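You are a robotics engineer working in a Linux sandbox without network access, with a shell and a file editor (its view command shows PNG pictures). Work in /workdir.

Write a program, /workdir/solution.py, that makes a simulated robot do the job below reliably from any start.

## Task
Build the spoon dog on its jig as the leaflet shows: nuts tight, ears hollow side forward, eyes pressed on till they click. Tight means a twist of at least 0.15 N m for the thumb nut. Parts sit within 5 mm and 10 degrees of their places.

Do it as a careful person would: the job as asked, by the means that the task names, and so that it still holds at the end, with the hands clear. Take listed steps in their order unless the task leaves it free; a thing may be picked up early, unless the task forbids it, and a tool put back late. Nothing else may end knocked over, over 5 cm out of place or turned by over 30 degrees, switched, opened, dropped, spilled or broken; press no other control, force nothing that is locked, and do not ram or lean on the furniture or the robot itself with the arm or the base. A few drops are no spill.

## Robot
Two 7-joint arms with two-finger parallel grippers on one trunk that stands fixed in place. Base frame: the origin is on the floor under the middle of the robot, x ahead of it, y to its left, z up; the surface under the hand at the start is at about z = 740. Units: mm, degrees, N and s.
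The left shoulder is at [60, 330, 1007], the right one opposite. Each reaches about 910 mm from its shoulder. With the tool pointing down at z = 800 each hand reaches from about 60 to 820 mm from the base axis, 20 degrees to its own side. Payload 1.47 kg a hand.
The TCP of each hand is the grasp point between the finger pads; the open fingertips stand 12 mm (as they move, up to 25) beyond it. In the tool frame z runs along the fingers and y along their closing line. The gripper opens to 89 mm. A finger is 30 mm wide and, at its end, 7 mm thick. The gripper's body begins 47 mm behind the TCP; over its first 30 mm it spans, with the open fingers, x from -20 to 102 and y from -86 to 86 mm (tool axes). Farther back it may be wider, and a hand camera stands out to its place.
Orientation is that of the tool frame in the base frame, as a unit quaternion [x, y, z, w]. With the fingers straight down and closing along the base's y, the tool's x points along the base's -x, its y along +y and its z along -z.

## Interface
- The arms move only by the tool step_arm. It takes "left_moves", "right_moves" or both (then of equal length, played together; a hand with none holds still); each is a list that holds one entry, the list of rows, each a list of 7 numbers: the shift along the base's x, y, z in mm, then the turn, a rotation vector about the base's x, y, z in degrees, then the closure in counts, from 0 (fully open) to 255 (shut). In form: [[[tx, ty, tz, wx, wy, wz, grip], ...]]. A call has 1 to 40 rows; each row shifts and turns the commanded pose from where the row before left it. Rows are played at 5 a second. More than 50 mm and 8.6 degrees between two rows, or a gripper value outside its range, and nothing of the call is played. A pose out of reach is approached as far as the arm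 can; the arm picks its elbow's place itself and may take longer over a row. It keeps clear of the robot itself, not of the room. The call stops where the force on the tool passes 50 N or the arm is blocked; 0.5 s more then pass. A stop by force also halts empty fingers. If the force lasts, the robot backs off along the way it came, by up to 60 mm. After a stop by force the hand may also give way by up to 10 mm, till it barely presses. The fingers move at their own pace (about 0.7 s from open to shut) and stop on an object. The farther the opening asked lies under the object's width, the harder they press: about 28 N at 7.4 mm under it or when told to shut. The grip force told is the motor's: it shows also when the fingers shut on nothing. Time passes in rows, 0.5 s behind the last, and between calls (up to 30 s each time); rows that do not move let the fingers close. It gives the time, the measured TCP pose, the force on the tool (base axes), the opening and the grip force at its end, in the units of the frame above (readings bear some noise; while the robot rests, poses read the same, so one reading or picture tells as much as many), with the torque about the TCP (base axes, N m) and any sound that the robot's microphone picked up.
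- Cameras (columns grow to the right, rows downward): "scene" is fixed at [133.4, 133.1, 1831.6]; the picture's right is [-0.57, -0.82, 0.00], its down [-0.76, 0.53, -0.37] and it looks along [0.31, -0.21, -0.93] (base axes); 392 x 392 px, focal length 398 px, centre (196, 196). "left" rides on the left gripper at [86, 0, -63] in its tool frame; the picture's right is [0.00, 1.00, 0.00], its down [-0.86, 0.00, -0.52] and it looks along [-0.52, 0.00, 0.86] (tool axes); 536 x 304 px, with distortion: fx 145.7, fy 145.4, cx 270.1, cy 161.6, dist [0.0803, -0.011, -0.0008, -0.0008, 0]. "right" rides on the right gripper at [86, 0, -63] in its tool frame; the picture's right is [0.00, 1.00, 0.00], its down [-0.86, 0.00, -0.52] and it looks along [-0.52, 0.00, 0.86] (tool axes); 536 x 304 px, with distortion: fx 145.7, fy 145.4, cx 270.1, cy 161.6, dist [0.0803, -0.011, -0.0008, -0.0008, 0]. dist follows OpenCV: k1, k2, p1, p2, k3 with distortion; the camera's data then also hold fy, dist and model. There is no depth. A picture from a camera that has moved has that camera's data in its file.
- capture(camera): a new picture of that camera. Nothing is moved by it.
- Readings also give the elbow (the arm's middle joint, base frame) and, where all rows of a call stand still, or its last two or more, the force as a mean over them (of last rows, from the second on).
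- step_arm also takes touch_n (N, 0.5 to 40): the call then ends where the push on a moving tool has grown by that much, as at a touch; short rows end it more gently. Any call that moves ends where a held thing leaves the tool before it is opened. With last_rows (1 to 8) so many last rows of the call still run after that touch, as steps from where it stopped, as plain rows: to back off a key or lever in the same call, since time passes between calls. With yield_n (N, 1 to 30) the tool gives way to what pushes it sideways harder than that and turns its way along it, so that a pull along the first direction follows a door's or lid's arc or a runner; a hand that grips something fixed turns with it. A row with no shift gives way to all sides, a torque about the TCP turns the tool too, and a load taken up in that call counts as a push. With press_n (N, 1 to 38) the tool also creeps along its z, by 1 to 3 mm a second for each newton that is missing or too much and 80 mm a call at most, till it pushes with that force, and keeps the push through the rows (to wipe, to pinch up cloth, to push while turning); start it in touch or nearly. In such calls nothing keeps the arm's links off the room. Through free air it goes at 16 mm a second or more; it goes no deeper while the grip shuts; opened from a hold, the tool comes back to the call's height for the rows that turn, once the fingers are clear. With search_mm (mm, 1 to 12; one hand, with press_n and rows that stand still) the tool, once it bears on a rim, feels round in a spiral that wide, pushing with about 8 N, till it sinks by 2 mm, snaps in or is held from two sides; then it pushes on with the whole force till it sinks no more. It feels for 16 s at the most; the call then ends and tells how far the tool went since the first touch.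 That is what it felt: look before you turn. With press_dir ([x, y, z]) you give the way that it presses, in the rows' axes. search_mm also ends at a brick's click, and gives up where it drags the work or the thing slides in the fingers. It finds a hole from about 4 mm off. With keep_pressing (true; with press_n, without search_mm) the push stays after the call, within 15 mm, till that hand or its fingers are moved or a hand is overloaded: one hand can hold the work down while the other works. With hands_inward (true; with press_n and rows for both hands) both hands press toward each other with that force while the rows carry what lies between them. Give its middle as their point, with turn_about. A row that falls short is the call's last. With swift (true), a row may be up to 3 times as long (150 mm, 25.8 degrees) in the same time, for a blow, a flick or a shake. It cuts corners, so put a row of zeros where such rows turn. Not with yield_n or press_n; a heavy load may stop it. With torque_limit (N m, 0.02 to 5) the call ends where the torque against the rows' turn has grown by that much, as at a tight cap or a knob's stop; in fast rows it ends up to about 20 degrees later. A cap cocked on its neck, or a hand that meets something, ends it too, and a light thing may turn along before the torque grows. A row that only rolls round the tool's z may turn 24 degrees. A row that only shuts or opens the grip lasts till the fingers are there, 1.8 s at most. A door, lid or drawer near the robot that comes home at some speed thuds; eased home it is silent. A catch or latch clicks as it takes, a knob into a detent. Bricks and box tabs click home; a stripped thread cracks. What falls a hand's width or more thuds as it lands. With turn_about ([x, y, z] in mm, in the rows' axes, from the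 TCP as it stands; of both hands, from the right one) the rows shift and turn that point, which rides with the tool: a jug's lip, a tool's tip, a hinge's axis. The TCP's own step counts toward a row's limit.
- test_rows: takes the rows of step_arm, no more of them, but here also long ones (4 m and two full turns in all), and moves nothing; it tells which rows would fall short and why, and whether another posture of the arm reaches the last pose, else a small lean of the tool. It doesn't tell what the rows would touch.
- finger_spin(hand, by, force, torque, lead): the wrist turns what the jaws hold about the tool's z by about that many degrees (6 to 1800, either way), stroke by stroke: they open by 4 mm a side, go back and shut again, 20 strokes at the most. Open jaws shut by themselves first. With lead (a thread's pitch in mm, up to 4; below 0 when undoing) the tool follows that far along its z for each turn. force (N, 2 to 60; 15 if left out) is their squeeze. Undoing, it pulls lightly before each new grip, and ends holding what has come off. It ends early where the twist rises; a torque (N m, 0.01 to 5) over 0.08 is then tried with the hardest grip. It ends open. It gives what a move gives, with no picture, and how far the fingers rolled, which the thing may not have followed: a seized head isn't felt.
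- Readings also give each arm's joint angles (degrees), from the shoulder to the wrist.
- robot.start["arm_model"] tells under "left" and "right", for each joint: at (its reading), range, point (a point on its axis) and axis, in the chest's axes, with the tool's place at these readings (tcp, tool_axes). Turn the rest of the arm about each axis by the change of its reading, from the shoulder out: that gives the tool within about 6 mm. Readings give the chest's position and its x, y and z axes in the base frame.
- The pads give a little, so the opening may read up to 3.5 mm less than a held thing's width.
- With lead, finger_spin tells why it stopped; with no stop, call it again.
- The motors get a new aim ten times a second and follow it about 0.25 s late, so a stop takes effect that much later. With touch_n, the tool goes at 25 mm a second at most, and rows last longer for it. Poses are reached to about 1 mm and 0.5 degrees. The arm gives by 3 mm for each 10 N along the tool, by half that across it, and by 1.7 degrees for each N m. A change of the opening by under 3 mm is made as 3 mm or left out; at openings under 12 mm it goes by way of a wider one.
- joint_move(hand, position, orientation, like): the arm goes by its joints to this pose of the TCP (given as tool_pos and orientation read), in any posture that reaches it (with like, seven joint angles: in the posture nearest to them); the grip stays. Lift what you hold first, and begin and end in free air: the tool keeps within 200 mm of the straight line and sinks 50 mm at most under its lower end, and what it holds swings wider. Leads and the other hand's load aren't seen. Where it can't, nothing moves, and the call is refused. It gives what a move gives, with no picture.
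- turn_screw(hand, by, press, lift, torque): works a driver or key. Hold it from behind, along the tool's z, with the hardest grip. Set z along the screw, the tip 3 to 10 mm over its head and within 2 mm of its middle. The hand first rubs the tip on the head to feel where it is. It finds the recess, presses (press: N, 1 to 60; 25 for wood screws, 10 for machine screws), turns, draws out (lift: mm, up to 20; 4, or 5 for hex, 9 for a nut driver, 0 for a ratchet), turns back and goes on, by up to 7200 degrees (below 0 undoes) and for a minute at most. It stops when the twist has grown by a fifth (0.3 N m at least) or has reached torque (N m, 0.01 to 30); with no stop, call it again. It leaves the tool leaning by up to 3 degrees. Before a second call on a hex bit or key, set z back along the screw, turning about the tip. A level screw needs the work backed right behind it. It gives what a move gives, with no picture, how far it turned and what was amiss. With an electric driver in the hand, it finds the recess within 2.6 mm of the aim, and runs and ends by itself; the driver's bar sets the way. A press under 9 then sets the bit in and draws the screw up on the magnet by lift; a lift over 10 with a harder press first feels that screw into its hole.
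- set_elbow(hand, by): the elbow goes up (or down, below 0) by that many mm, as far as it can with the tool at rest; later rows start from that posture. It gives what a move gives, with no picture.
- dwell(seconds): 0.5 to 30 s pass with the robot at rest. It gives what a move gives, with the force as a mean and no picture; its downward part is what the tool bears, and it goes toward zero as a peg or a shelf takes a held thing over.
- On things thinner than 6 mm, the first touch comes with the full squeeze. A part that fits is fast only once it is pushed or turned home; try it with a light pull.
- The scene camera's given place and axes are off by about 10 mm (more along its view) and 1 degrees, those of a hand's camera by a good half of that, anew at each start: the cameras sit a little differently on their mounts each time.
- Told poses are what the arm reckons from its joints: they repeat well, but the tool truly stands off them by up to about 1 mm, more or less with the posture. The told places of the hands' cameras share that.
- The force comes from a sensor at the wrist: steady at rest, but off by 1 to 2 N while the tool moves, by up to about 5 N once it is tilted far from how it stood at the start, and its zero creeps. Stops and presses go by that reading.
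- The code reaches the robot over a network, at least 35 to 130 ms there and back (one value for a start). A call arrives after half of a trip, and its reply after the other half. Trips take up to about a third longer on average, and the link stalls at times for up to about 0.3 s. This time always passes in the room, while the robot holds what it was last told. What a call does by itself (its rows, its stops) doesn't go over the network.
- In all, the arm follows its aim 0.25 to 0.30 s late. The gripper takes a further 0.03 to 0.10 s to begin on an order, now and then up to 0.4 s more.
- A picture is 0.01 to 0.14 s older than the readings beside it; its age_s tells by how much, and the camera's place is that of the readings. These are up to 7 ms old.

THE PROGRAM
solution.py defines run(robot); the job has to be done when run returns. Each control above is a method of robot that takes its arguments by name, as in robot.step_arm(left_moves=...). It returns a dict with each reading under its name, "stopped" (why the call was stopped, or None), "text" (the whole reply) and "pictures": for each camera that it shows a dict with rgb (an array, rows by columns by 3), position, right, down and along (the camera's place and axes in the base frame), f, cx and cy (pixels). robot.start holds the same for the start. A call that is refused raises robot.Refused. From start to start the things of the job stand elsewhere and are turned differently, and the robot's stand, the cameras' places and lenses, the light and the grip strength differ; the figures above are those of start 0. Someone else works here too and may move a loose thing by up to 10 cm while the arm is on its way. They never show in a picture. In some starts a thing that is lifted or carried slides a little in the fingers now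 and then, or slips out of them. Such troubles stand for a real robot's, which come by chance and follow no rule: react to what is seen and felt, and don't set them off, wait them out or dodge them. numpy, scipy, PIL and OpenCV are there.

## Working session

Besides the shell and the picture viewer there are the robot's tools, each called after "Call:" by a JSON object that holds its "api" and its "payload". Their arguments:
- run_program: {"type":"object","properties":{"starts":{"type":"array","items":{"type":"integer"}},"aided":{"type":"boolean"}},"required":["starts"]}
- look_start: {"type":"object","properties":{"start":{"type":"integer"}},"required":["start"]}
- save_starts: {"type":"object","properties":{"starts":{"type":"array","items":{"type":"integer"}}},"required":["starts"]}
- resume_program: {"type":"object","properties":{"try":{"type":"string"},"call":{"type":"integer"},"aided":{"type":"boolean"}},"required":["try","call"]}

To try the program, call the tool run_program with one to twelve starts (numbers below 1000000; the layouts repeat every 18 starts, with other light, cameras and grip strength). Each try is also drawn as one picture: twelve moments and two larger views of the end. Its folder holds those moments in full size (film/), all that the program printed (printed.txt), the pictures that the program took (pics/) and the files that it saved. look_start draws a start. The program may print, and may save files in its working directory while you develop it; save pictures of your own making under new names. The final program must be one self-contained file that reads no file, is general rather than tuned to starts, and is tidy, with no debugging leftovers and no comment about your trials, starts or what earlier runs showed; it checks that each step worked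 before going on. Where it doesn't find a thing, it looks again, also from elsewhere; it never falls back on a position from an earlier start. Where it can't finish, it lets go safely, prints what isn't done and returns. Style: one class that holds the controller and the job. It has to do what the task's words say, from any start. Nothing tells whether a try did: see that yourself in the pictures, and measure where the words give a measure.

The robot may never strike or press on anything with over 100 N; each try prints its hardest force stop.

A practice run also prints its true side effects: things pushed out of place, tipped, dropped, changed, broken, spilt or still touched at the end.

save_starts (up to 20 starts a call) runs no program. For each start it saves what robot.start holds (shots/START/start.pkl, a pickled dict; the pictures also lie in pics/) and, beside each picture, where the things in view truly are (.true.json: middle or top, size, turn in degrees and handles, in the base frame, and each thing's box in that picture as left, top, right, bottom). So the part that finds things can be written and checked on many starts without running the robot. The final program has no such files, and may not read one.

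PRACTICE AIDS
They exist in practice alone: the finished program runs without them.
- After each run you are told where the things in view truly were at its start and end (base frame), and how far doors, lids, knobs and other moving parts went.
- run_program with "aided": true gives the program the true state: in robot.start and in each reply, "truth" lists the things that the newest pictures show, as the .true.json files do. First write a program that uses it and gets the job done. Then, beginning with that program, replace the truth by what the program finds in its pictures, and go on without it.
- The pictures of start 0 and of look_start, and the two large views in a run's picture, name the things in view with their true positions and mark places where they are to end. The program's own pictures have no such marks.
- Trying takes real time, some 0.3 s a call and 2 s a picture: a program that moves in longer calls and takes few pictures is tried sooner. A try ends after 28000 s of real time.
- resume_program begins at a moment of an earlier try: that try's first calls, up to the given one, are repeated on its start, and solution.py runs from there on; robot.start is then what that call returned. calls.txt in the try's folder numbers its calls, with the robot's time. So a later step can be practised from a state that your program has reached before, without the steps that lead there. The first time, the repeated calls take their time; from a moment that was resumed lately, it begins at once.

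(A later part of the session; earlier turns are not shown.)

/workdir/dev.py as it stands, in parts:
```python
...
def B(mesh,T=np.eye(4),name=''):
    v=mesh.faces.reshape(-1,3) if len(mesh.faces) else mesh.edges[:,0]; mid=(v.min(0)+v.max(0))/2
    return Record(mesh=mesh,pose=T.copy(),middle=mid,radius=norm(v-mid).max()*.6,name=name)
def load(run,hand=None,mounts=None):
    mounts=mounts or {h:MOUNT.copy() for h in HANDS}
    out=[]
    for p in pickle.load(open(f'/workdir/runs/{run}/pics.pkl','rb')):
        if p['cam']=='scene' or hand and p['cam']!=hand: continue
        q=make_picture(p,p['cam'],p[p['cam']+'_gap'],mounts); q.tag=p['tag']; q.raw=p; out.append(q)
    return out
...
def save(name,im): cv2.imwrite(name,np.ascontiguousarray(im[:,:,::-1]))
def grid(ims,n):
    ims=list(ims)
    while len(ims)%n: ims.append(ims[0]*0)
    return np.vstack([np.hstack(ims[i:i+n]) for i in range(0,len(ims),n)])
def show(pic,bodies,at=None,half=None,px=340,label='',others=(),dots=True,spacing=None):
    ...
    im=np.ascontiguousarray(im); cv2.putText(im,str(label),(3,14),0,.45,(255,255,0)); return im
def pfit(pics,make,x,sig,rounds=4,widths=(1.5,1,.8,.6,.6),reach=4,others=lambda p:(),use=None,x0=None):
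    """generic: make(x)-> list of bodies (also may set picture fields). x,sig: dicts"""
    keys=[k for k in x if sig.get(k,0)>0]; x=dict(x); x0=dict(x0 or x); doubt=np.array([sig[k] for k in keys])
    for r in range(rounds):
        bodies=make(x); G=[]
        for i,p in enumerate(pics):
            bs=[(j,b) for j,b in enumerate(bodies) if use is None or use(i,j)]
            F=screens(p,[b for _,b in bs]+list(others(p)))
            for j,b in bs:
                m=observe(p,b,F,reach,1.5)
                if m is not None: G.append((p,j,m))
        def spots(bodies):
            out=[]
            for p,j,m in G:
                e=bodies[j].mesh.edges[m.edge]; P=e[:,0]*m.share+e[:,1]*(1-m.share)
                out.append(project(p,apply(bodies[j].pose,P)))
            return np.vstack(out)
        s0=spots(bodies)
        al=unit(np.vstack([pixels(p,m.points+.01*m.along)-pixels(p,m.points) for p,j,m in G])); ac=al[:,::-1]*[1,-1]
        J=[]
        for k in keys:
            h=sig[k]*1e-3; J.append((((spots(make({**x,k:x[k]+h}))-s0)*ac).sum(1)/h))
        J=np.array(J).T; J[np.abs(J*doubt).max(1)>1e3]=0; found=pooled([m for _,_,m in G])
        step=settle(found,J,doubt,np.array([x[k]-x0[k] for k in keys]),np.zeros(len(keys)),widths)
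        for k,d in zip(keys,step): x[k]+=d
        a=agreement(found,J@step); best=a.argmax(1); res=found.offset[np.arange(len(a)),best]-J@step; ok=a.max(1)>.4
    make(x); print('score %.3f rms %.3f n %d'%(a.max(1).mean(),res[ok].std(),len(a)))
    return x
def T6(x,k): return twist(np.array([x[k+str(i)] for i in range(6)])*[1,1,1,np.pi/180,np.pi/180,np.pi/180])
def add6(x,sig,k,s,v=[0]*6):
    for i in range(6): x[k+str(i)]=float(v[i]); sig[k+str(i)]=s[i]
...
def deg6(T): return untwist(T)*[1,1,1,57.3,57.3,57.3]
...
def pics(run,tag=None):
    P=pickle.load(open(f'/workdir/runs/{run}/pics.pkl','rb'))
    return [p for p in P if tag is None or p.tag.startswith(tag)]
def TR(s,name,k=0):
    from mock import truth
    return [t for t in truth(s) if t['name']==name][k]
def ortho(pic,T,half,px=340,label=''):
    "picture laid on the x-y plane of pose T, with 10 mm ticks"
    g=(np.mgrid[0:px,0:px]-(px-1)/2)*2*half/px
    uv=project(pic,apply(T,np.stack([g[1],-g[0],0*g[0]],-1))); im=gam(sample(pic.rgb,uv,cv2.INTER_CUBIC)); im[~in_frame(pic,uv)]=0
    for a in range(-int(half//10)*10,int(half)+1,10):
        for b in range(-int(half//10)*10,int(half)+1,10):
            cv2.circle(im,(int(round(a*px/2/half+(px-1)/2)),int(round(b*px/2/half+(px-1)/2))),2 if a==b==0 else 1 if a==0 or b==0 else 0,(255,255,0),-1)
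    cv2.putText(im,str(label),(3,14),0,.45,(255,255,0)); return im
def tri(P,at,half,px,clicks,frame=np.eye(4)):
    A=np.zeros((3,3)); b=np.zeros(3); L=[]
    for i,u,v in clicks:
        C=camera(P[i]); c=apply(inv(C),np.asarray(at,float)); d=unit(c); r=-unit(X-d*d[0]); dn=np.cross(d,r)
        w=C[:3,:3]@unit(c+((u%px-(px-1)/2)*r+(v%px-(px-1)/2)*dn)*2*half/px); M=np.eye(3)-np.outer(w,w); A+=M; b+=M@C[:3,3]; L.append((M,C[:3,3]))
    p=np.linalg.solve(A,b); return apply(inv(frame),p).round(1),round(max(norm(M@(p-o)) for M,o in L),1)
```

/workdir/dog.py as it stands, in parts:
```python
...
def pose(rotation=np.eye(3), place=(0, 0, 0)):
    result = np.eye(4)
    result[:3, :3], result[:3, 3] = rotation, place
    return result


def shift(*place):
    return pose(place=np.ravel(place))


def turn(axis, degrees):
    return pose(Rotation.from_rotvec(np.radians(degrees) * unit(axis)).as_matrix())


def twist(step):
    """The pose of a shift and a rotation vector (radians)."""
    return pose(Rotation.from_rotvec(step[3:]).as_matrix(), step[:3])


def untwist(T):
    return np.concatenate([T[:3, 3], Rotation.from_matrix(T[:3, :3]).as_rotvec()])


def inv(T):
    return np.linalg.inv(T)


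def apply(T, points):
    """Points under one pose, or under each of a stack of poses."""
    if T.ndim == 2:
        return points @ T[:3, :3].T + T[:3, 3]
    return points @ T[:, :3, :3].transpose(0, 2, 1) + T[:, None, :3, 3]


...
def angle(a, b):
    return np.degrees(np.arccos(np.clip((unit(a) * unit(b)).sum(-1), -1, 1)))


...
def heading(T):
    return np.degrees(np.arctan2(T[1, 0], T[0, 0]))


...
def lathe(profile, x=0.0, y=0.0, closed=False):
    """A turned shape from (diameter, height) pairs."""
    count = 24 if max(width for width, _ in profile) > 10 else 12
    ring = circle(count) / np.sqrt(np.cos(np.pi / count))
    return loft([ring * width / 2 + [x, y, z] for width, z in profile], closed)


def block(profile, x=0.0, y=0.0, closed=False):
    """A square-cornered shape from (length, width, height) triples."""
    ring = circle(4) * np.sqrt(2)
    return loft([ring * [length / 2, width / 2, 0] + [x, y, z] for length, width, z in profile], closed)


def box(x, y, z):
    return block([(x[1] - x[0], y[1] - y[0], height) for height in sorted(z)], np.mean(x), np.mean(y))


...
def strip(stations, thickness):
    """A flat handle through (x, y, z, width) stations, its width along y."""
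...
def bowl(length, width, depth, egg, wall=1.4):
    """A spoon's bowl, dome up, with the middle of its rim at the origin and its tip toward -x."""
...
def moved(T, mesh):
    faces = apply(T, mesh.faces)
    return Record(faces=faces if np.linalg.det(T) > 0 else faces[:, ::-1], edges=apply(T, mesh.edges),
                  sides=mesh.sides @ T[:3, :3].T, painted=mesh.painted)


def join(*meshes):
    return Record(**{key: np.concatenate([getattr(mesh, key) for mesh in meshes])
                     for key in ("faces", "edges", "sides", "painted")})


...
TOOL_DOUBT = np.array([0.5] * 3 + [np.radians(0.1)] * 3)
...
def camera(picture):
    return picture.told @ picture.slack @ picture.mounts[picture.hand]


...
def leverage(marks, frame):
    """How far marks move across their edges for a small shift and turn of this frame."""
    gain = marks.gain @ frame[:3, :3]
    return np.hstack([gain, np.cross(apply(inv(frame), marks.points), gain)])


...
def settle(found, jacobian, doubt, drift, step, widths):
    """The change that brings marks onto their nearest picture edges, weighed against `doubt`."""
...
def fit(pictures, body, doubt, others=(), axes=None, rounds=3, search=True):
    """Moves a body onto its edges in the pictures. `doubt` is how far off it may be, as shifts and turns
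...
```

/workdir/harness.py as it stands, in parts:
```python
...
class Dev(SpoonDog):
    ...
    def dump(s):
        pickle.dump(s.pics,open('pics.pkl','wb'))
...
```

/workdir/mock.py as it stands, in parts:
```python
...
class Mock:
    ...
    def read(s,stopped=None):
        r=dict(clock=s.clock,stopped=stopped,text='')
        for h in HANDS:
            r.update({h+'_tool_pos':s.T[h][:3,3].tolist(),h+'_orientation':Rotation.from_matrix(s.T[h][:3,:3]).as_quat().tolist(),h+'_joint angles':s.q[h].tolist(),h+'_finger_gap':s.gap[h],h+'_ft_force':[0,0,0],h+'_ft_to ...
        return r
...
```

View /workdir/tmp/a.png

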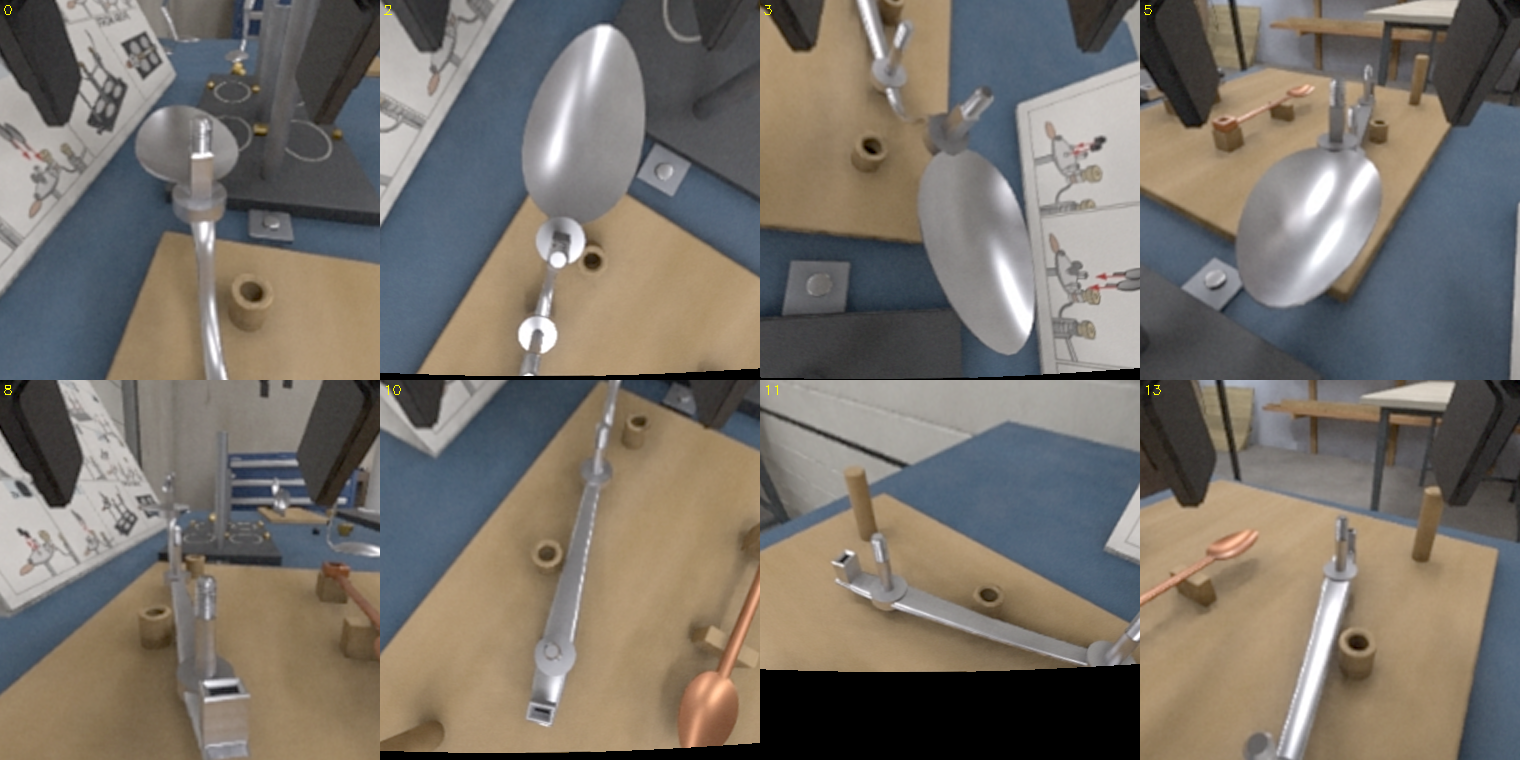

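```bash
cd /workdir && cat > tmp/v5.py <<'E'
import sys; sys.path.insert(0,'/workdir')
from dev import *
P=pics('011_start8','spoon spine'); t=TR(8,'spoon spine'); F=shift(t['centre'])@turn(Z,t['yaw'])
print([(i,p.tag[-12:],int(angle(camera(p)[:3,3]-F[:3,3]-F[:3,0]*eval(p.tag.split('|')[2])[0],Z))) for i,p in enumerate(P)])
ims=[]
for x in (-80,0,90):
    Q=[p for p in P if eval(p.tag.split('|')[2])[0]==x]; G=F@shift(x,0,0); Q.sort(key=lambda p:angle(camera(p)[:3,3]-G[:3,3],Z))
    ims.append(ortho(Q[0],G@shift(0,0,-2),55,520,x))
save('tmp/a.png',grid(ims,3))
E
python3 tmp/v5.py
```

```text
[(0, '|(-80, 0, 0)', 58), (1, '|(-80, 0, 0)', 45), (2, '|(-80, 0, 0)', 18), (3, '|(-80, 0, 0)', 44), (4, '|(-80, 0, 0)', 58), (5, '|(-80, 0, 0)', 58), (6, '|(-80, 0, 0)', 58), (7, '|(-80, 0, 0)', 37), (8, '|0|(0, 0, 0)', 58), (9, '|0|(0, 0, 0)', 45), (10, '|0|(0, 0, 0)', 24), (11, '|0|(0, 0, 0)', 38), (12, '|0|(0, 0, 0)', 58), (13, '|0|(0, 0, 0)', 44), (14, '|0|(0, 0, 0)', 58), (15, '|0|(0, 0, 0)', 44), (16, '0|(90, 0, 0)', 71), (17, '0|(90, 0, 0)', 57), (18, '0|(90, 0, 0)', 4), (19, '0|(90, 0, 0)', 38), (20, '0|(90, 0, 0)', 57), (21, '0|(90, 0, 0)', 38), (22, '0|(90, 0, 0)', 44)]
```

View /workdir/tmp/a.png

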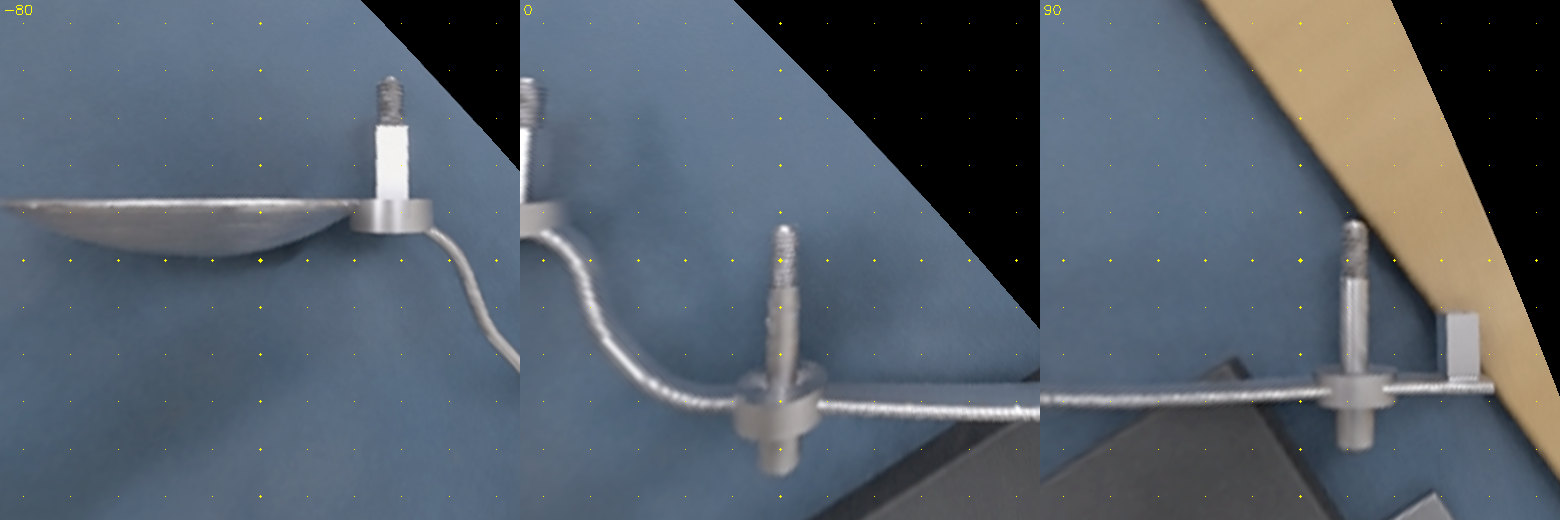

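```bash
cd /workdir && cat > tmp/v6.py <<'E'
import sys; sys.path.insert(0,'/workdir')
from dev import *
P=pics('011_start13','spoon skull'); t=TR(13,'spoon skull'); F=shift(t['centre'])@turn(Z,t['yaw'])
ims=[show(p,[],t['centre'],50,380,label=i) for i,p in enumerate(P) if i in (0,1,2,3,5,7,8)]
P=pics('011_start13','spoon tongue'); t=TR(13,'spoon tongue'); F=shift(t['centre'])@turn(Z,t['yaw'])
ims+=[show(p,[],apply(F,np.array([-35. if i<8 else 40,0,0])),40,380,label=i) for i,p in enumerate(P) if i in (2,3,10,11,13)]
save('tmp/a.png',grid(ims,4))
E
python3 tmp/v6.py
```

```text
(no output)
```

View /workdir/tmp/a.png

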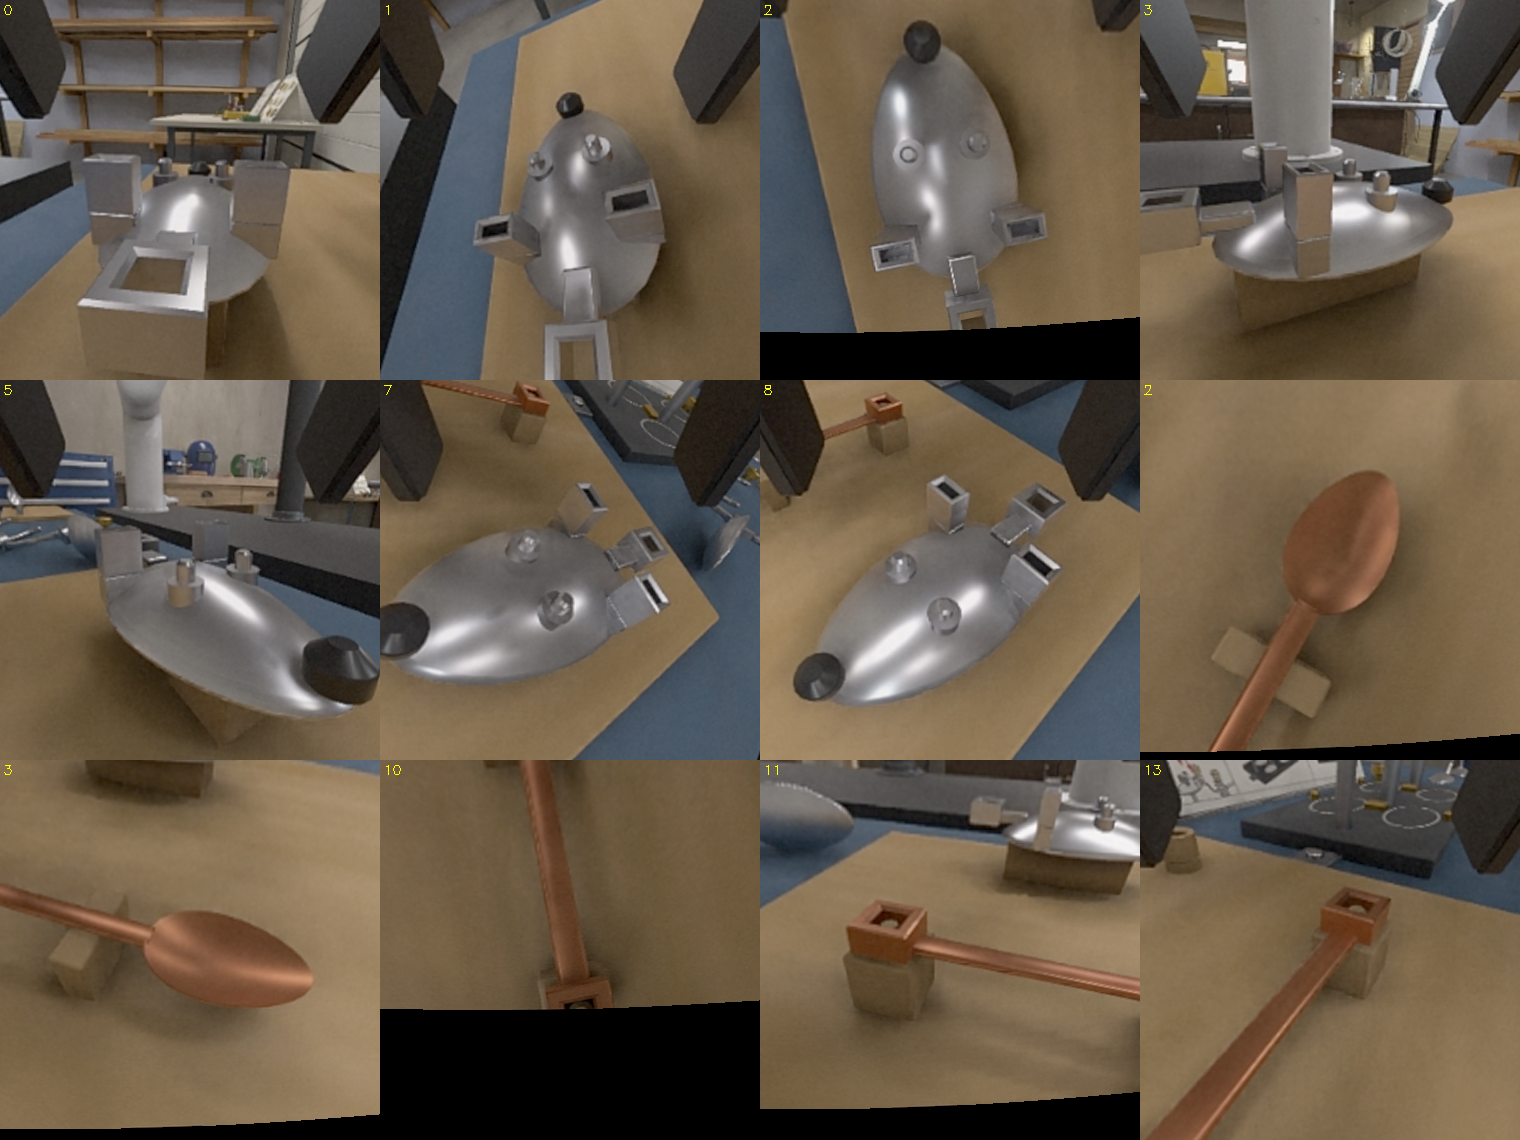

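```bash
cd /workdir && cat > tmp/v7.py <<'E'
import sys; sys.path.insert(0,'/workdir')
from dev import *
P=pics('011_start13','spoon skull'); t=TR(13,'spoon skull'); F=shift(*t['centre'][:2],750)@turn(Z,t['yaw'])
K=dict(nose=[(2,922,37),(1,570,98),(5,343,641),(3,1440,180)],pinL=[(2,908,154),(1,538,158),(5,243,549),(0,165,158)],pinR=[(2,977,141),(1,598,141),(5,185,561),(3,1382,172)],
 sockL=[(2,895,254),(1,494,230),(7,590,496),(8,949,487)],sockR=[(2,1026,229),(1,633,200),(7,655,594),(8,1040,564),(3,1306,168)],ring=[(7,651,543),(8,1039,498),(0,153,275),(3,1163,199)],tabfront=[(1,579,269),(2,962,256),(8,998,537)])
for k,c in K.items(): print(k,*tri(P,t['centre'],50,380,c,F))
P=pics('011_start13','spoon tongue'); t=TR(13,'spoon tongue'); F=shift(*t['centre'][:2],750)@turn(Z,t['yaw'])
print('tip',tri(P,apply(F,np.array([-35.,0,18])),40,380,[(2,1380,473),(3,313,979)],F),'heel',tri(P,apply(F,np.array([-35.,0,18])),40,380,[(2,1307,603),(3,148,938)],F),'ring',tri(P,apply(F,np.array([40.,0,18])),40,380,[(11,888,916),(13,1361,902)],F))
ims=[]
for n,half,I in (('spoon ear',40,(0,2,3,5,6)),('spoon tail',50,(0,2,3,5,8)),('thumb nut|1',20,(0,2,4)),('thumb nut|0',20,(1,2)),('bead eye',14,(0,2,4)),('spacer ring',18,(0,2))):
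    P=pics('011_start11',n); t=TR(11,n.split('|')[0],int(P[0].tag.split('|')[1]))
    ims+=[show(P[i],[],t['centre'],half,300,label=i) for i in I]
save('tmp/a.png',grid(ims,5))
E
python3 tmp/v7.py
```

```text
nose [-38.6   0.3  28.2] 1.4
pinL [-10.1  -8.2  34.8] 1.7
pinR [-10.2   8.7  34.5] 1.8
sockL [ 6.1 -1.8 50.4] 12.6
sockR [10.4 -0.1 38.8] 16.1
ring [37.7  0.  31.1] 0.8
tabfront [19.9  0.3 26.3] 0.4
tip (array([-60.4,  -0.7,  18.9]), np.float64(0.1)) heel (array([-26.1,  -0.3,  17.9]), np.float64(0.6)) ring (array([54.1, -0.9, 22.9]), np.float64(0.1))
```

View /workdir/tmp/a.png

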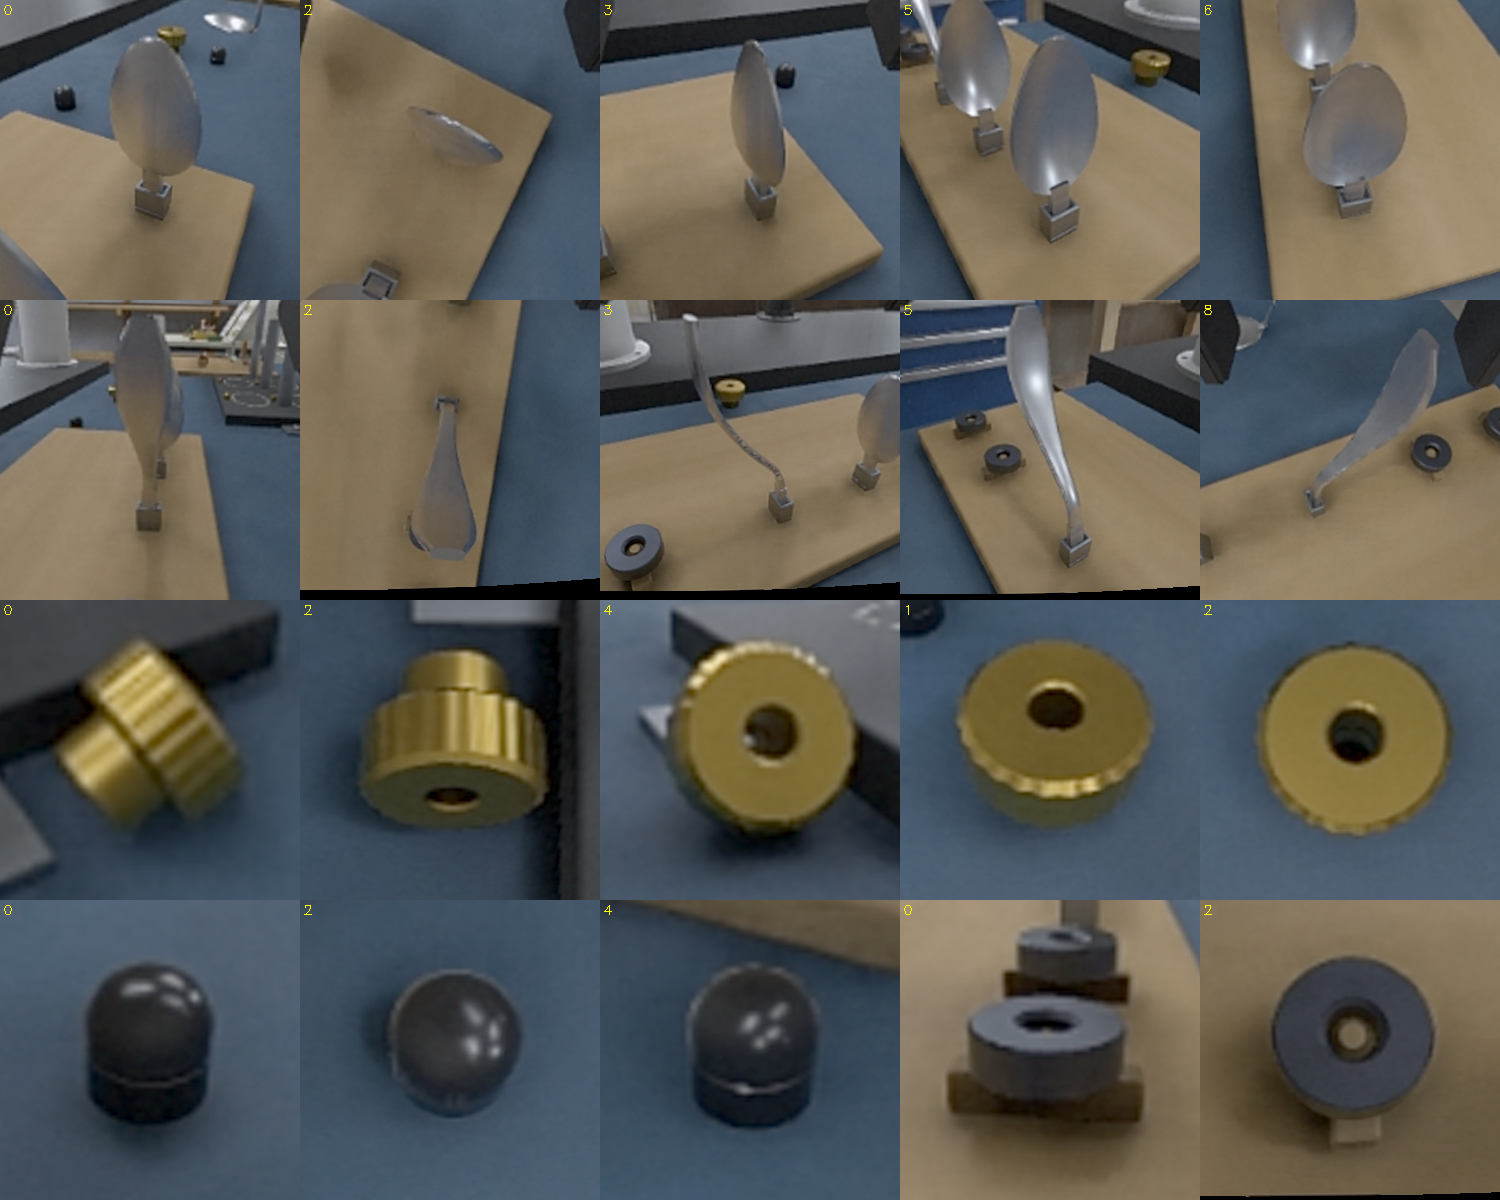

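```bash
cd /workdir && python3 - <<'E'
s=open('dev.py').read()
s=s.replace("def pfit(pics,make,x,sig,rounds=4,widths=(1.5,1,.8,.6,.6),reach=4,others=lambda p:(),use=None,x0=None):","def pfit(pics,make,x,sig,rounds=4,widths=(1.5,1,.8,.6,.6),reach=4,others=lambda p:(),use=None,x0=None,slack=0):")
s=s.replace("""        step=settle(found,J,doubt,np.array([x[k]-x0[k] for k in keys]),np.zeros(len(keys)),widths)
""","""        D=doubt; dr=np.array([x[k]-x0[k] for k in keys])
        if slack:
            S=np.zeros((len(J),len(pics),6)); at=0; ix={id(p):i for i,p in enumerate(pics)}
            for p,j,m in G: S[at:at+len(m.points),ix[id(p)]]=-leverage(m,inv(p.mounts[p.hand])); at+=len(m.points)
            J=np.hstack([J,S.reshape(len(J),-1)]); D=np.concatenate([D,np.tile(TOOL_DOUBT*slack,len(pics))]); dr=np.concatenate([dr]+[untwist(p.slack) for p in pics])
        step=settle(found,J,D,dr,np.zeros(len(D)),widths)
        if slack:
            for p,c in zip(pics,step[len(keys):].reshape(-1,6)): p.slack=p.slack@twist(c)
""")
open('dev.py','w').write(s)
E
cat > tmp/models.py <<'E'
import sys; sys.path.insert(0,'/workdir')
from dev import *
def ring(g,z0,k='r'):
    o,i,h,c=g[k+'o'],g[k+'i'],g[k+'h'],g[k+'c']
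    return lathe([(i,z0),(o,z0),(o,z0+h),(i+2*c,z0+h),(i,z0+h-c)],closed=True)
def sq(o,i,c,z,x=0,y=0):
    return block([(*i,z[0]),(*o,z[0]),(*o,z[1]),(i[0]+2*c,i[1]+2*c,z[1]),(*i,z[1]-c)],x,y,closed=True)
def bw(g): return bowl(g['bl'],g['bw'],g['bd'],g['be'],g['bt'])
def stations(g,k,n): return [[g[f'{k}{i}{c}'] for c in 'xyzw'] for i in range(n)]
def setst(g,sig,k,S,s=(1,1,1,1)):
    for i,r in enumerate(S):
        for c,v,d in zip('xyzw',r,s): g[f'{k}{i}{c}']=float(v); sig[f'{k}{i}{c}']=d
def leg(g,hind,left):
    top=g['top']+8*left; k=('h' if hind else 'f')+('l' if left else 'r'); n=6 if hind else 5
    m=join(moved(shift(g['hbx' if hind else 'fbx'],g['by'],0),bw(g)),strip(stations(g,k,n),g['st']),ring(g,top-g['rh']),box((-g['tw']/2,g['tw']/2),(8.5,g['tl']),(top-g['t0'],top-g['t1'])))
    return moved(np.diag([1.,-1,1,1]),m) if left else m
def spine(g):
    o=[moved(shift(g['bx'],0,g['bz'])@turn(X,180),bw(g)),strip(stations(g,'n',7),g['nt']),strip(stations(g,'s',4),g['st'])]
    for x in (0,g['hip']):
        o.append(lathe([(g['pd']-1.5,-g['pl']),(g['pd'],.75-g['pl']),(g['pd'],0),(g['od'],0),(g['od'],g['oh']),(g['sd'],g['oh']),(g['sd'],g['sl']),(g['td'],g['sl']+.3),(g['td'],g['tl']-1),(g['td']-2,g['tl'])],x))
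    o+=[lathe([(g['nd'],g['nz0']),(g['nd'],g['nz1'])],g['nx']),block([(g['qa'],g['qa'],g['nz1']),(g['qa'],g['qa'],g['qz'])],g['nx']),lathe([(g['td'],g['qz']),(g['td'],g['ql']-1),(g['td']-2,g['ql'])],g['nx'])]
    o.append(sq((g['ka'],g['kb']),(g['kc'],g['kd']),g['ke'],(g['k0'],g['k1']),g['kx']))
    return join(*o)
def skull(g):
    o=[moved(shift(g['bx'],0,g['bz']),bw(g)),sq((g['ro'],)*2,(g['ri'],)*2,g['rc'],(0,g['rh'])),box((g['t0'],-g['ro']/2),(-g['tw']/2,g['tw']/2),(g['tz0'],g['tz1']))]
    o.append(lathe([(g['nd0'],g['nz0']),(g['nd'],g['nz1']),(g['nd'],g['nz2']),(g['nd1'],g['nz3'])],g['nx']))
    for s in(-1,1):
        o.append(lathe([(g['ed'],g['ez0']),(g['ed'],g['ez1']),(g['pd'],g['ez1']),(g['pd'],g['pz']-.7),(g['pd']-1.4,g['pz'])],g['ex'],s*g['ey']))
        o.append(sq((g['ka'],g['kb']),(g['kc'],g['kd']),g['ke'],(g['k0'],g['k1']),g['kx'],s*g['ky']))
    return join(*o)
def tongue(g):
    return join(moved(shift(g['bx'],0,g['bz'])@turn(X,180),bw(g)),sq((g['ro'],)*2,(g['ri'],)*2,g['rc'],(0,g['rh'])),strip(stations(g,'s',3),g['st']))
def ear(g):
    return join(moved(shift(g['bx'],0,g['bz'])@turn(Y,90),bw(g)),box((-g['tt']/2,g['tt']/2),(-g['tw']/2,g['tw']/2),(0,g['tl'])))
def tail(g): return strip(stations(g,'s',9),g['st'])
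def nut(g): return lathe([(g['i'],0),(g['cd'],0),(g['cd'],g['ch']),(g['hd'],g['ch']),(g['hd'],g['h']-g['c']),(g['hd']-2*g['c'],g['h']),(g['i'],g['h'])],closed=True)
def eye(g): return lathe([(g['d0'],0),(g['d0'],g['z0'])]+[(g['d']*np.cos(a),g['z1']+(g['h']-g['z1'])*np.sin(a)) for a in np.radians([0,20,40,60,80])])
def spacer(g): return ring(g,0)
def run(name,g,sig,insts,doubt=(3,3,1.5,1,1,2),rounds=4,views=(),half=60,px=380,slack=.6,pre=True):
    """insts: (pictures, meshfn, pose)"""
    x=dict(g); sig={**{k:1. for k in g},**sig}; allp=[]; own=[]
    for n,(P,f,T) in enumerate(insts):
        b=B(f(x),T)
        if pre: sc=fit(P,b,np.array(doubt,float)); print('pre',round(sc,2),deg6(inv(T)@b.pose))
        insts[n]=(P,f,b.pose); add6(x,sig,f'_{n}_',[2,2,2,2,2,2]); allp+=P; own+=[n]*len(P)
    make=lambda x:[B(f(x),T@T6(x,f'_{n}_')) for n,(P,f,T) in enumerate(insts)]
    x0=dict(x)
    x=pfit(allp,make,x,sig,3,(3,2.5,2,1.5,1.2),6,use=lambda i,j:own[i]==j,x0=x0)
    x=pfit(allp,make,x,sig,rounds,use=lambda i,j:own[i]==j,x0=x0,slack=slack)
    b=make(x); print(' '.join(f'{k}={v:.2f}' for k,v in x.items() if k[0]!='_' and sig[k]>0))
    for q in b: v=q.mesh.faces.reshape(-1,3); print('size',np.ptp(v,axis=0),'at',apply(q.pose,q.middle),'origin',q.pose[:3,3],'hd %.1f tilt %.1f'%(heading(q.pose),angle(q.pose[:3,2],Z)))
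    pickle.dump((x,[q.pose for q in b]),open(f'/workdir/tmp/m_{name}.pkl','wb'))
    return [show(insts[n][0][i],[b[n]],apply(b[n].pose,b[n].middle+(off[0] if off else 0)),half,px,f'{n}/{i}',spacing=1) for n,i,*off in views]
E
cat > tmp/f_leg.py <<'E'
from models import *
g=dict(bl=69,bw=38,bd=10,be=.15,bt=1.4,hbx=-25,fbx=-35,by=30.5,st=2.4,ro=18,ri=7,rh=8,rc=.8,top=102,tw=4,tl=15,t0=6,t1=1); sig=dict(be=.05,bt=.3,top=0,st=.3,rc=.3)
for side,d in(('r',0),('l',8)):
    setst(g,sig,'h'+side,[(9,30,3,5),(22,28,23,4),(7,25,47+d/2,8),(-10,22.5,74+d,13),(-5,21,88+d,13),(0,20,102+d,12)],(2,1,2,1))
    setst(g,sig,'f'+side,[(-1,30,3,5),(5,29,11,4),(3.5,26,45+d/2,8),(1.5,22,78+d,13),(0,20,102+d,12)],(2,1,2,1))
I=[]
for s,n in [(11,'right hind leg'),(11,'left hind leg'),(11,'right front leg'),(11,'left front leg'),(8,'right hind leg'),(8,'left front leg')]:
    t=TR(s,n); h,l='hind' in n,'left' in n
    I.append((pics(f'011_start{s}',n),lambda g,h=h,l=l:leg(g,h,l),shift(*t['centre'][:2],740)@turn(Z,t['yaw'])@shift(17.4 if h else 30,20.5 if l else -20.5,0)))
save('tmp/a.png',grid(run('leg',g,sig,I,(4,4,1,.5,.5,3),views=[(0,0),(0,3),(1,5),(1,7),(2,1),(2,3),(3,0),(3,7)],half=65),4))
E
time python3 tmp/f_leg.py
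```

```text
pre 0.49 [ 1.05 -1.99  0.54  0.53  0.    0.19]
pre 0.49 [ 2.25  1.42  0.09 -0.82  0.01 -0.4 ]
pre 0.47 [ 0.55 -1.37  0.3   0.2  -0.2  -0.4 ]
pre 0.49 [ 0.06  1.21 -0.26 -0.93 -0.21  0.84]
pre 0.51 [ 1.77  0.02  1.01  0.47  0.03 -0.89]
pre 0.48 [ 2.87  1.8   1.03 -0.64 -0.57 -0.89]
score 0.638 rms 0.522 n 22280
score 0.705 rms 0.421 n 22457
bl=69.39 bw=39.95 bd=10.00 be=0.18 bt=0.87 hbx=-24.27 fbx=-34.03 by=30.49 st=0.21 ro=15.55 ri=6.77 rh=7.82 rc=0.73 tw=4.02 tl=14.61 t0=6.70 t1=1.12 hr0x=9.15 hr0y=30.27 hr0z=1.82 hr0w=6.22 hr1x=22.89 hr1y=28.06 hr1z=21.20 hr1w=4.16 hr2x=8.68 hr2y=25.10 hr2z=49.58 hr2w=7.74 hr3x=-10.34 hr3y=22.39 hr3z=73.63 hr3w=12.15 hr4x=-1.73 hr4y=20.56 hr4z=92.12 hr4w=14.06 hr5x=1.19 hr5y=20.04 hr5z=101.30 hr5w=10.79 fr0x=-1.44 fr0y=29.95 fr0z=1.77 fr0w=6.73 fr1x=6.70 fr1y=29.14 fr1z=10.10 fr1w=3.86 fr2x=3.48 fr2y=25.18 fr2z=47.35 fr2w=6.55 fr3x=0.35 fr3y=20.99 fr3z=87.73 fr3w=13.65 fr4x=1.27 fr4y=19.27 fr4z=101.43 fr4w=12.97 hl0x=10.81 hl0y=30.04 hl0z=1.85 hl0w=5.10 hl1x=24.11 hl1y=27.61 hl1z=23.21 hl1w=4.86 hl2x=7.13 hl2y=24.46 hl2z=52.84 hl2w=5.79 hl3x=-10.11 hl3y=22.18 hl3z=73.04 hl3w=11.59 hl4x=-0.67 hl4y=20.43 hl4z=93.49 hl4w=13.88 hl5x=1.29 hl5y=19.70 hl5z=109.46 hl5w=10.73 fl0x=-1.63 fl0y=29.87 fl0z=3.23 fl0w=6.58 fl1x=6.10 fl1y=29.20 fl1z=9.30 fl1w=4.17 fl2x=3.34 fl2y=25.12 fl2z=47.34 fl2w=6.53 fl3x=0.19 fl3y=20.43 fl3z=91.60 fl3w=14.07 fl4x=1.32 fl4y=19.57 fl4z=109.44 fl4w=11.49
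size [ 81.8   58.45 102.  ] at [ 491.47 -211.2   791.47] origin [ 467.06 -224.29  740.32] hd -101.6 tilt 0.3
size [ 83.01  58.45 110.  ] at [ 647.16 -235.23  795.36] origin [ 622.6  -247.19  740.23] hd 154.8 tilt 0.3
size [ 76.3   58.45 102.  ] at [297.33 134.32 791.53] origin [311.88 100.72 740.09] hd -31.4 tilt 0.7
size [ 76.3   58.45 110.  ] at [ 627.39 -351.45  795.39] origin [ 653.71 -326.09  739.93] hd 8.8 tilt 0.7
size [ 81.8   58.45 102.  ] at [ 558.65 -126.34  791.83] origin [ 541.56 -148.16  740.7 ] hd -78.2 tilt 0.3
size [ 76.3   58.45 110.  ] at [ 570.13 -268.53  795.91] origin [ 589.12 -300.17  740.68] hd -94.0 tilt 0.4
real	0m19.216s
user	0m22.359s
sys	0m0.683s
```

View /workdir/tmp/a.png

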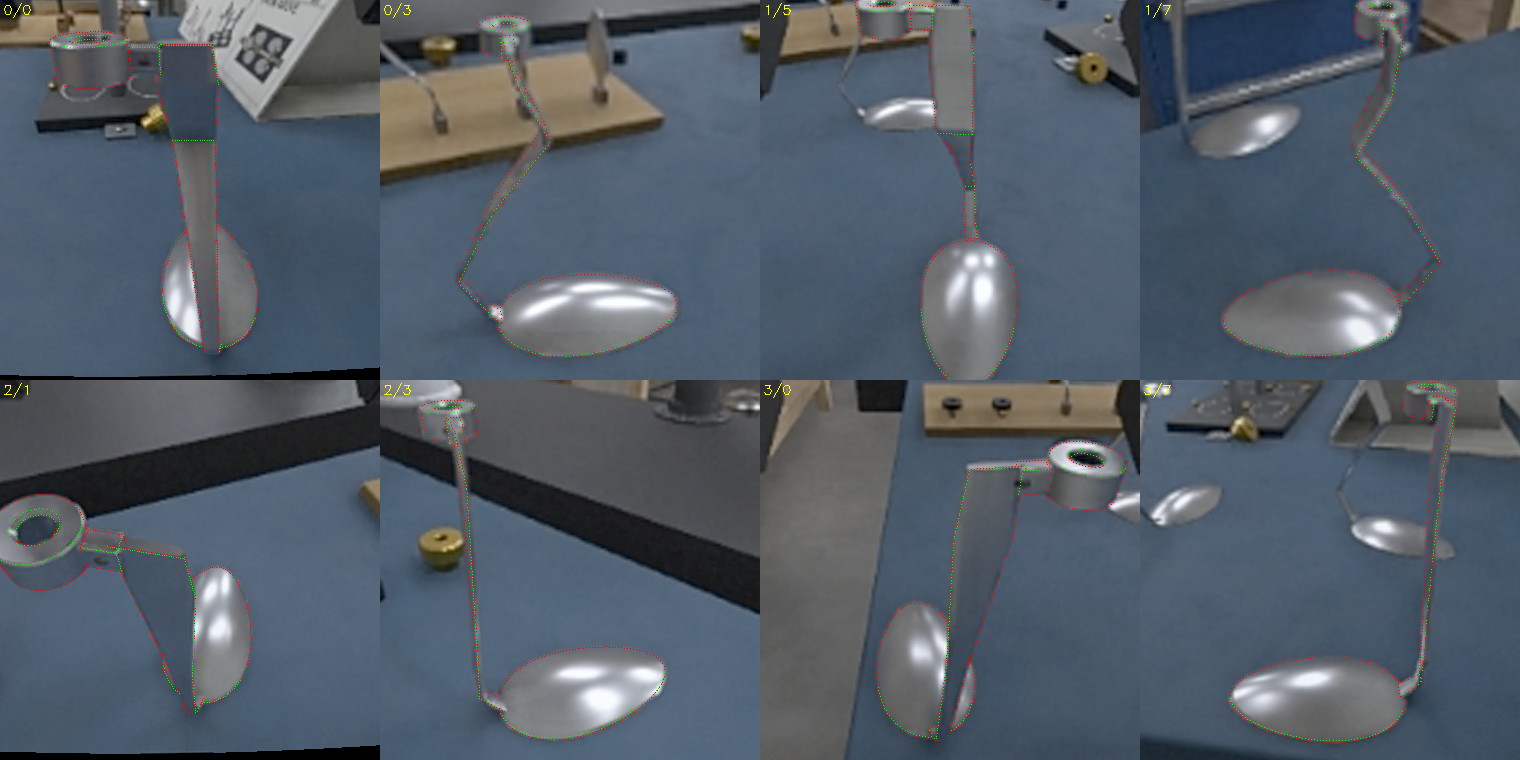

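```bash
cd /workdir && python3 - <<'E'
s=open('tmp/models.py').read()
s=s.replace("slack=.6,pre=True):","slack=.6,pre=True,wide=True,free=(2,2,2,2,2,2)):").replace("add6(x,sig,f'_{n}_',[2,2,2,2,2,2])","add6(x,sig,f'_{n}_',free)")
s=s.replace("    x=pfit(allp,make,x,sig,3,(3,2.5","    if wide: x=pfit(allp,make,x,sig,3,(3,2.5")
s=s.replace("if pre: sc=fit(P,b,np.array(doubt,float)); print('pre',round(sc,2),deg6(inv(T)@b.pose))","if pre: sc=fit(P,b,np.array(doubt,float)); print('pre',round(sc,2),end=' ')")
open('tmp/models.py','w').write(s)
s=open('tmp/f_leg.py').read()
s=s.replace("I=[]","x,poses=pickle.load(open('/workdir/tmp/m_leg.pkl','rb')); g={k:x[k] for k in g}; g['st']=1.8; sig['st']=0; I=[]")
s=s.replace("run('leg',g,sig,I,(4,4,1,.5,.5,3),","run('leg2',g,sig,I,(4,4,1,.01,.01,3),wide=False,free=(2,2,1,.02,.02,2),rounds=6,")
open('tmp/f_leg.py','w').write(s)
E
python3 tmp/f_leg.py | cut -c1-1300
cat > tmp/f_spine.py <<'E'
from models import *
g=dict(bl=70,bw=40,bd=11,be=.18,bt=1,bx=-95,bz=43,nt=2.6,st=2.4,hip=99.8,pd=7,pl=9,od=16,oh=7,sd=6,sl=26,td=5.6,tl=38,nd=16,nz0=36,nz1=43,nx=-52,qa=6.4,qz=58,ql=68,ka=6,kb=8.5,kc=3,kd=5.5,ke=.5,k0=5,k1=18.5,kx=122)
sig=dict(be=.03,bt=.2,nt=0,st=0,ke=.2)
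setst(g,sig,'n',[(-46,0,38,5),(-39.5,0,31,5),(-36,0,21,5),(-31,0,12.5,5),(-25,0,6.5,5),(-17,0,3.7,5),(-6,0,3.5,5)],(1,0,1,1))
setst(g,sig,'s',[(6,0,3.5,6),(50,0,2.5,9),(95,0,3.5,13),(129,0,3.5,9)],(0,0,1,1)); sig['s3x']=1
I=[]
for s,roll in [(11,0),(8,-95),(13,75),(13,-75)]:
    t=TR(s,'spoon spine'); P=pics(f'011_start{s}','spoon spine'); T=shift(t['centre'])@turn(Z,t['yaw'])@turn(X,roll)@shift(0,0,-29.5)
    b=B(spine(g),T); sc=fit(P,b,np.array([3,3,3,3,3,2.])); print(s,roll,sc)
    if sc>.35: I.append((P,spine,b.pose))
save('tmp/a.png',grid(run('spine',g,sig,I,wide=False,rounds=7,views=[(0,3,(-70,0,10)),(0,11,(90,0,-15)),(0,10,(90,0,-15)),(0,0,(-50,0,10)),(1,2,(-80,0,10)),(1,10,(-15,0,-10)),(1,18,(105,0,-15)),(2,18,(105,0,-15))],half=45),4))
E
python3 tmp/f_spine.py
```

```text
pre 0.61 pre 0.63 pre 0.6 pre 0.58 pre 0.6 pre 0.59 score 0.693 rms 0.433 n 22437
bl=69.40 bw=39.96 bd=10.00 be=0.18 bt=1.04 hbx=-24.47 fbx=-34.93 by=30.98 ro=15.50 ri=6.78 rh=7.88 rc=0.76 tw=4.06 tl=14.73 t0=6.64 t1=1.08 hr0x=9.55 hr0y=30.90 hr0z=1.81 hr0w=5.43 hr1x=23.18 hr1y=28.39 hr1z=22.43 hr1w=4.25 hr2x=7.95 hr2y=25.35 hr2z=49.71 hr2w=7.42 hr3x=-9.91 hr3y=22.57 hr3z=74.26 hr3w=11.73 hr4x=-0.98 hr4y=20.44 hr4z=92.97 hr4w=13.66 hr5x=0.10 hr5y=19.61 hr5z=101.64 hr5w=11.26 fr0x=-1.97 fr0y=30.51 fr0z=2.28 fr0w=6.06 fr1x=5.81 fr1y=29.56 fr1z=11.62 fr1w=3.61 fr2x=2.48 fr2y=25.29 fr2z=49.43 fr2w=6.53 fr3x=-0.03 fr3y=20.76 fr3z=90.27 fr3w=13.55 fr4x=0.08 fr4y=19.91 fr4z=101.59 fr4w=10.58 hl0x=10.69 hl0y=30.53 hl0z=1.79 hl0w=4.89 hl1x=23.34 hl1y=27.94 hl1z=23.45 hl1w=4.83 hl2x=6.83 hl2y=24.85 hl2z=52.07 hl2w=5.50 hl3x=-9.69 hl3y=22.31 hl3z=73.17 hl3w=10.79 hl4x=-0.65 hl4y=20.60 hl4z=93.70 hl4w=13.26 hl5x=0.25 hl5y=19.54 hl5z=109.52 hl5w=11.26 fl0x=-1.83 fl0y=30.58 fl0z=2.83 fl0w=6.04 fl1x=5.45 fl1y=29.63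 fl1z=10.54 fl1w=3.73 fl2x=2.94 fl2y=25.50 fl2z=47.23 fl2w=5.94 fl3x=0.15 fl3y=20.55 fl3z=90.66 fl3w=13.18 fl4x=0.24 fl4y=19.53 fl4z=109.57 fl4w=11.29
size [ 83.08  58.93 102.  ] at [ 491.39 -211.69  791.31] origin [ 466.58 -224.4   740.3 ] hd -101.6 tilt 0.0
size [ 83.24  58.93 110.  ] at [ 647.18 -235.2   795.23] origin [ 622.2  -247.44  740.22] hd 154.7 tilt 0.0
size [ 77.18  58.93 102.  ] at [297.52 134.33 791.18] origin [312.4   99.69 740.13] hd -31.6 tilt 0.1
size [ 77.18  58.93 110.  ] at [ 627.5  -351.56  795.06] origin [ 654.57 -325.36  740.  ] hd 8.9 tilt 0.1
size [ 83.08  58.93 102.  ] at [ 558.76 -126.87  791.75] origin [ 540.99 -148.34  740.74] hd -78.4 tilt 0.0
size [ 77.18  58.93 110.  ] at [ 570.05 -268.5   795.6 ] origin [ 589.65 -300.78  740.6 ] hd -93.8 tilt 0.0
11 0 0.5352690211253499
8 -95 0.5152520412424295
13 75 0.4420268066491808
13 -75 0.07807234564473028
pre 0.54 pre 0.52 pre 0.44 score 0.659 rms 0.427 n 39017
bl=70.59 bw=40.86 bd=11.35 be=0.17 bt=0.95 bx=-95.08 bz=41.91 hip=99.71 pd=7.85 pl=9.81 od=17.91 oh=6.07 sd=5.78 sl=25.33 td=5.58 tl=36.88 nd=16.89 nz0=35.85 nz1=41.96 nx=-53.79 qa=6.05 qz=56.57 ql=67.06 ka=6.48 kb=10.09 kc=3.70 kd=8.27 ke=0.80 k0=5.00 k1=17.67 kx=121.63 n0x=-47.42 n0z=36.57 n0w=6.47 n1x=-40.73 n1z=31.12 n1w=4.29 n2x=-35.44 n2z=17.28 n2w=4.10 n3x=-31.97 n3z=12.34 n3w=4.03 n4x=-24.13 n4z=5.69 n4w=3.82 n5x=-17.22 n5z=3.08 n5w=4.38 n6x=-5.89 n6z=2.96 n6w=5.59 s0z=2.64 s0w=6.50 s1z=0.89 s1w=8.81 s2z=2.86 s2w=12.69 s3x=127.76 s3z=3.26 s3w=10.10
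size [257.98  41.35  76.86] at [489.18 339.74 788.36] origin [488.7  340.9  759.74] hd 106.8 tilt 0.2
size [257.98  41.35  76.86] at [446.54 225.49 758.31] origin [471.16 211.03 760.62] hd 57.0 tilt 94.7
size [257.98  41.35  76.86] at [341.36  26.45 756.15] origin [368.38  32.32 748.63] hd -75.2 tilt 74.8
```

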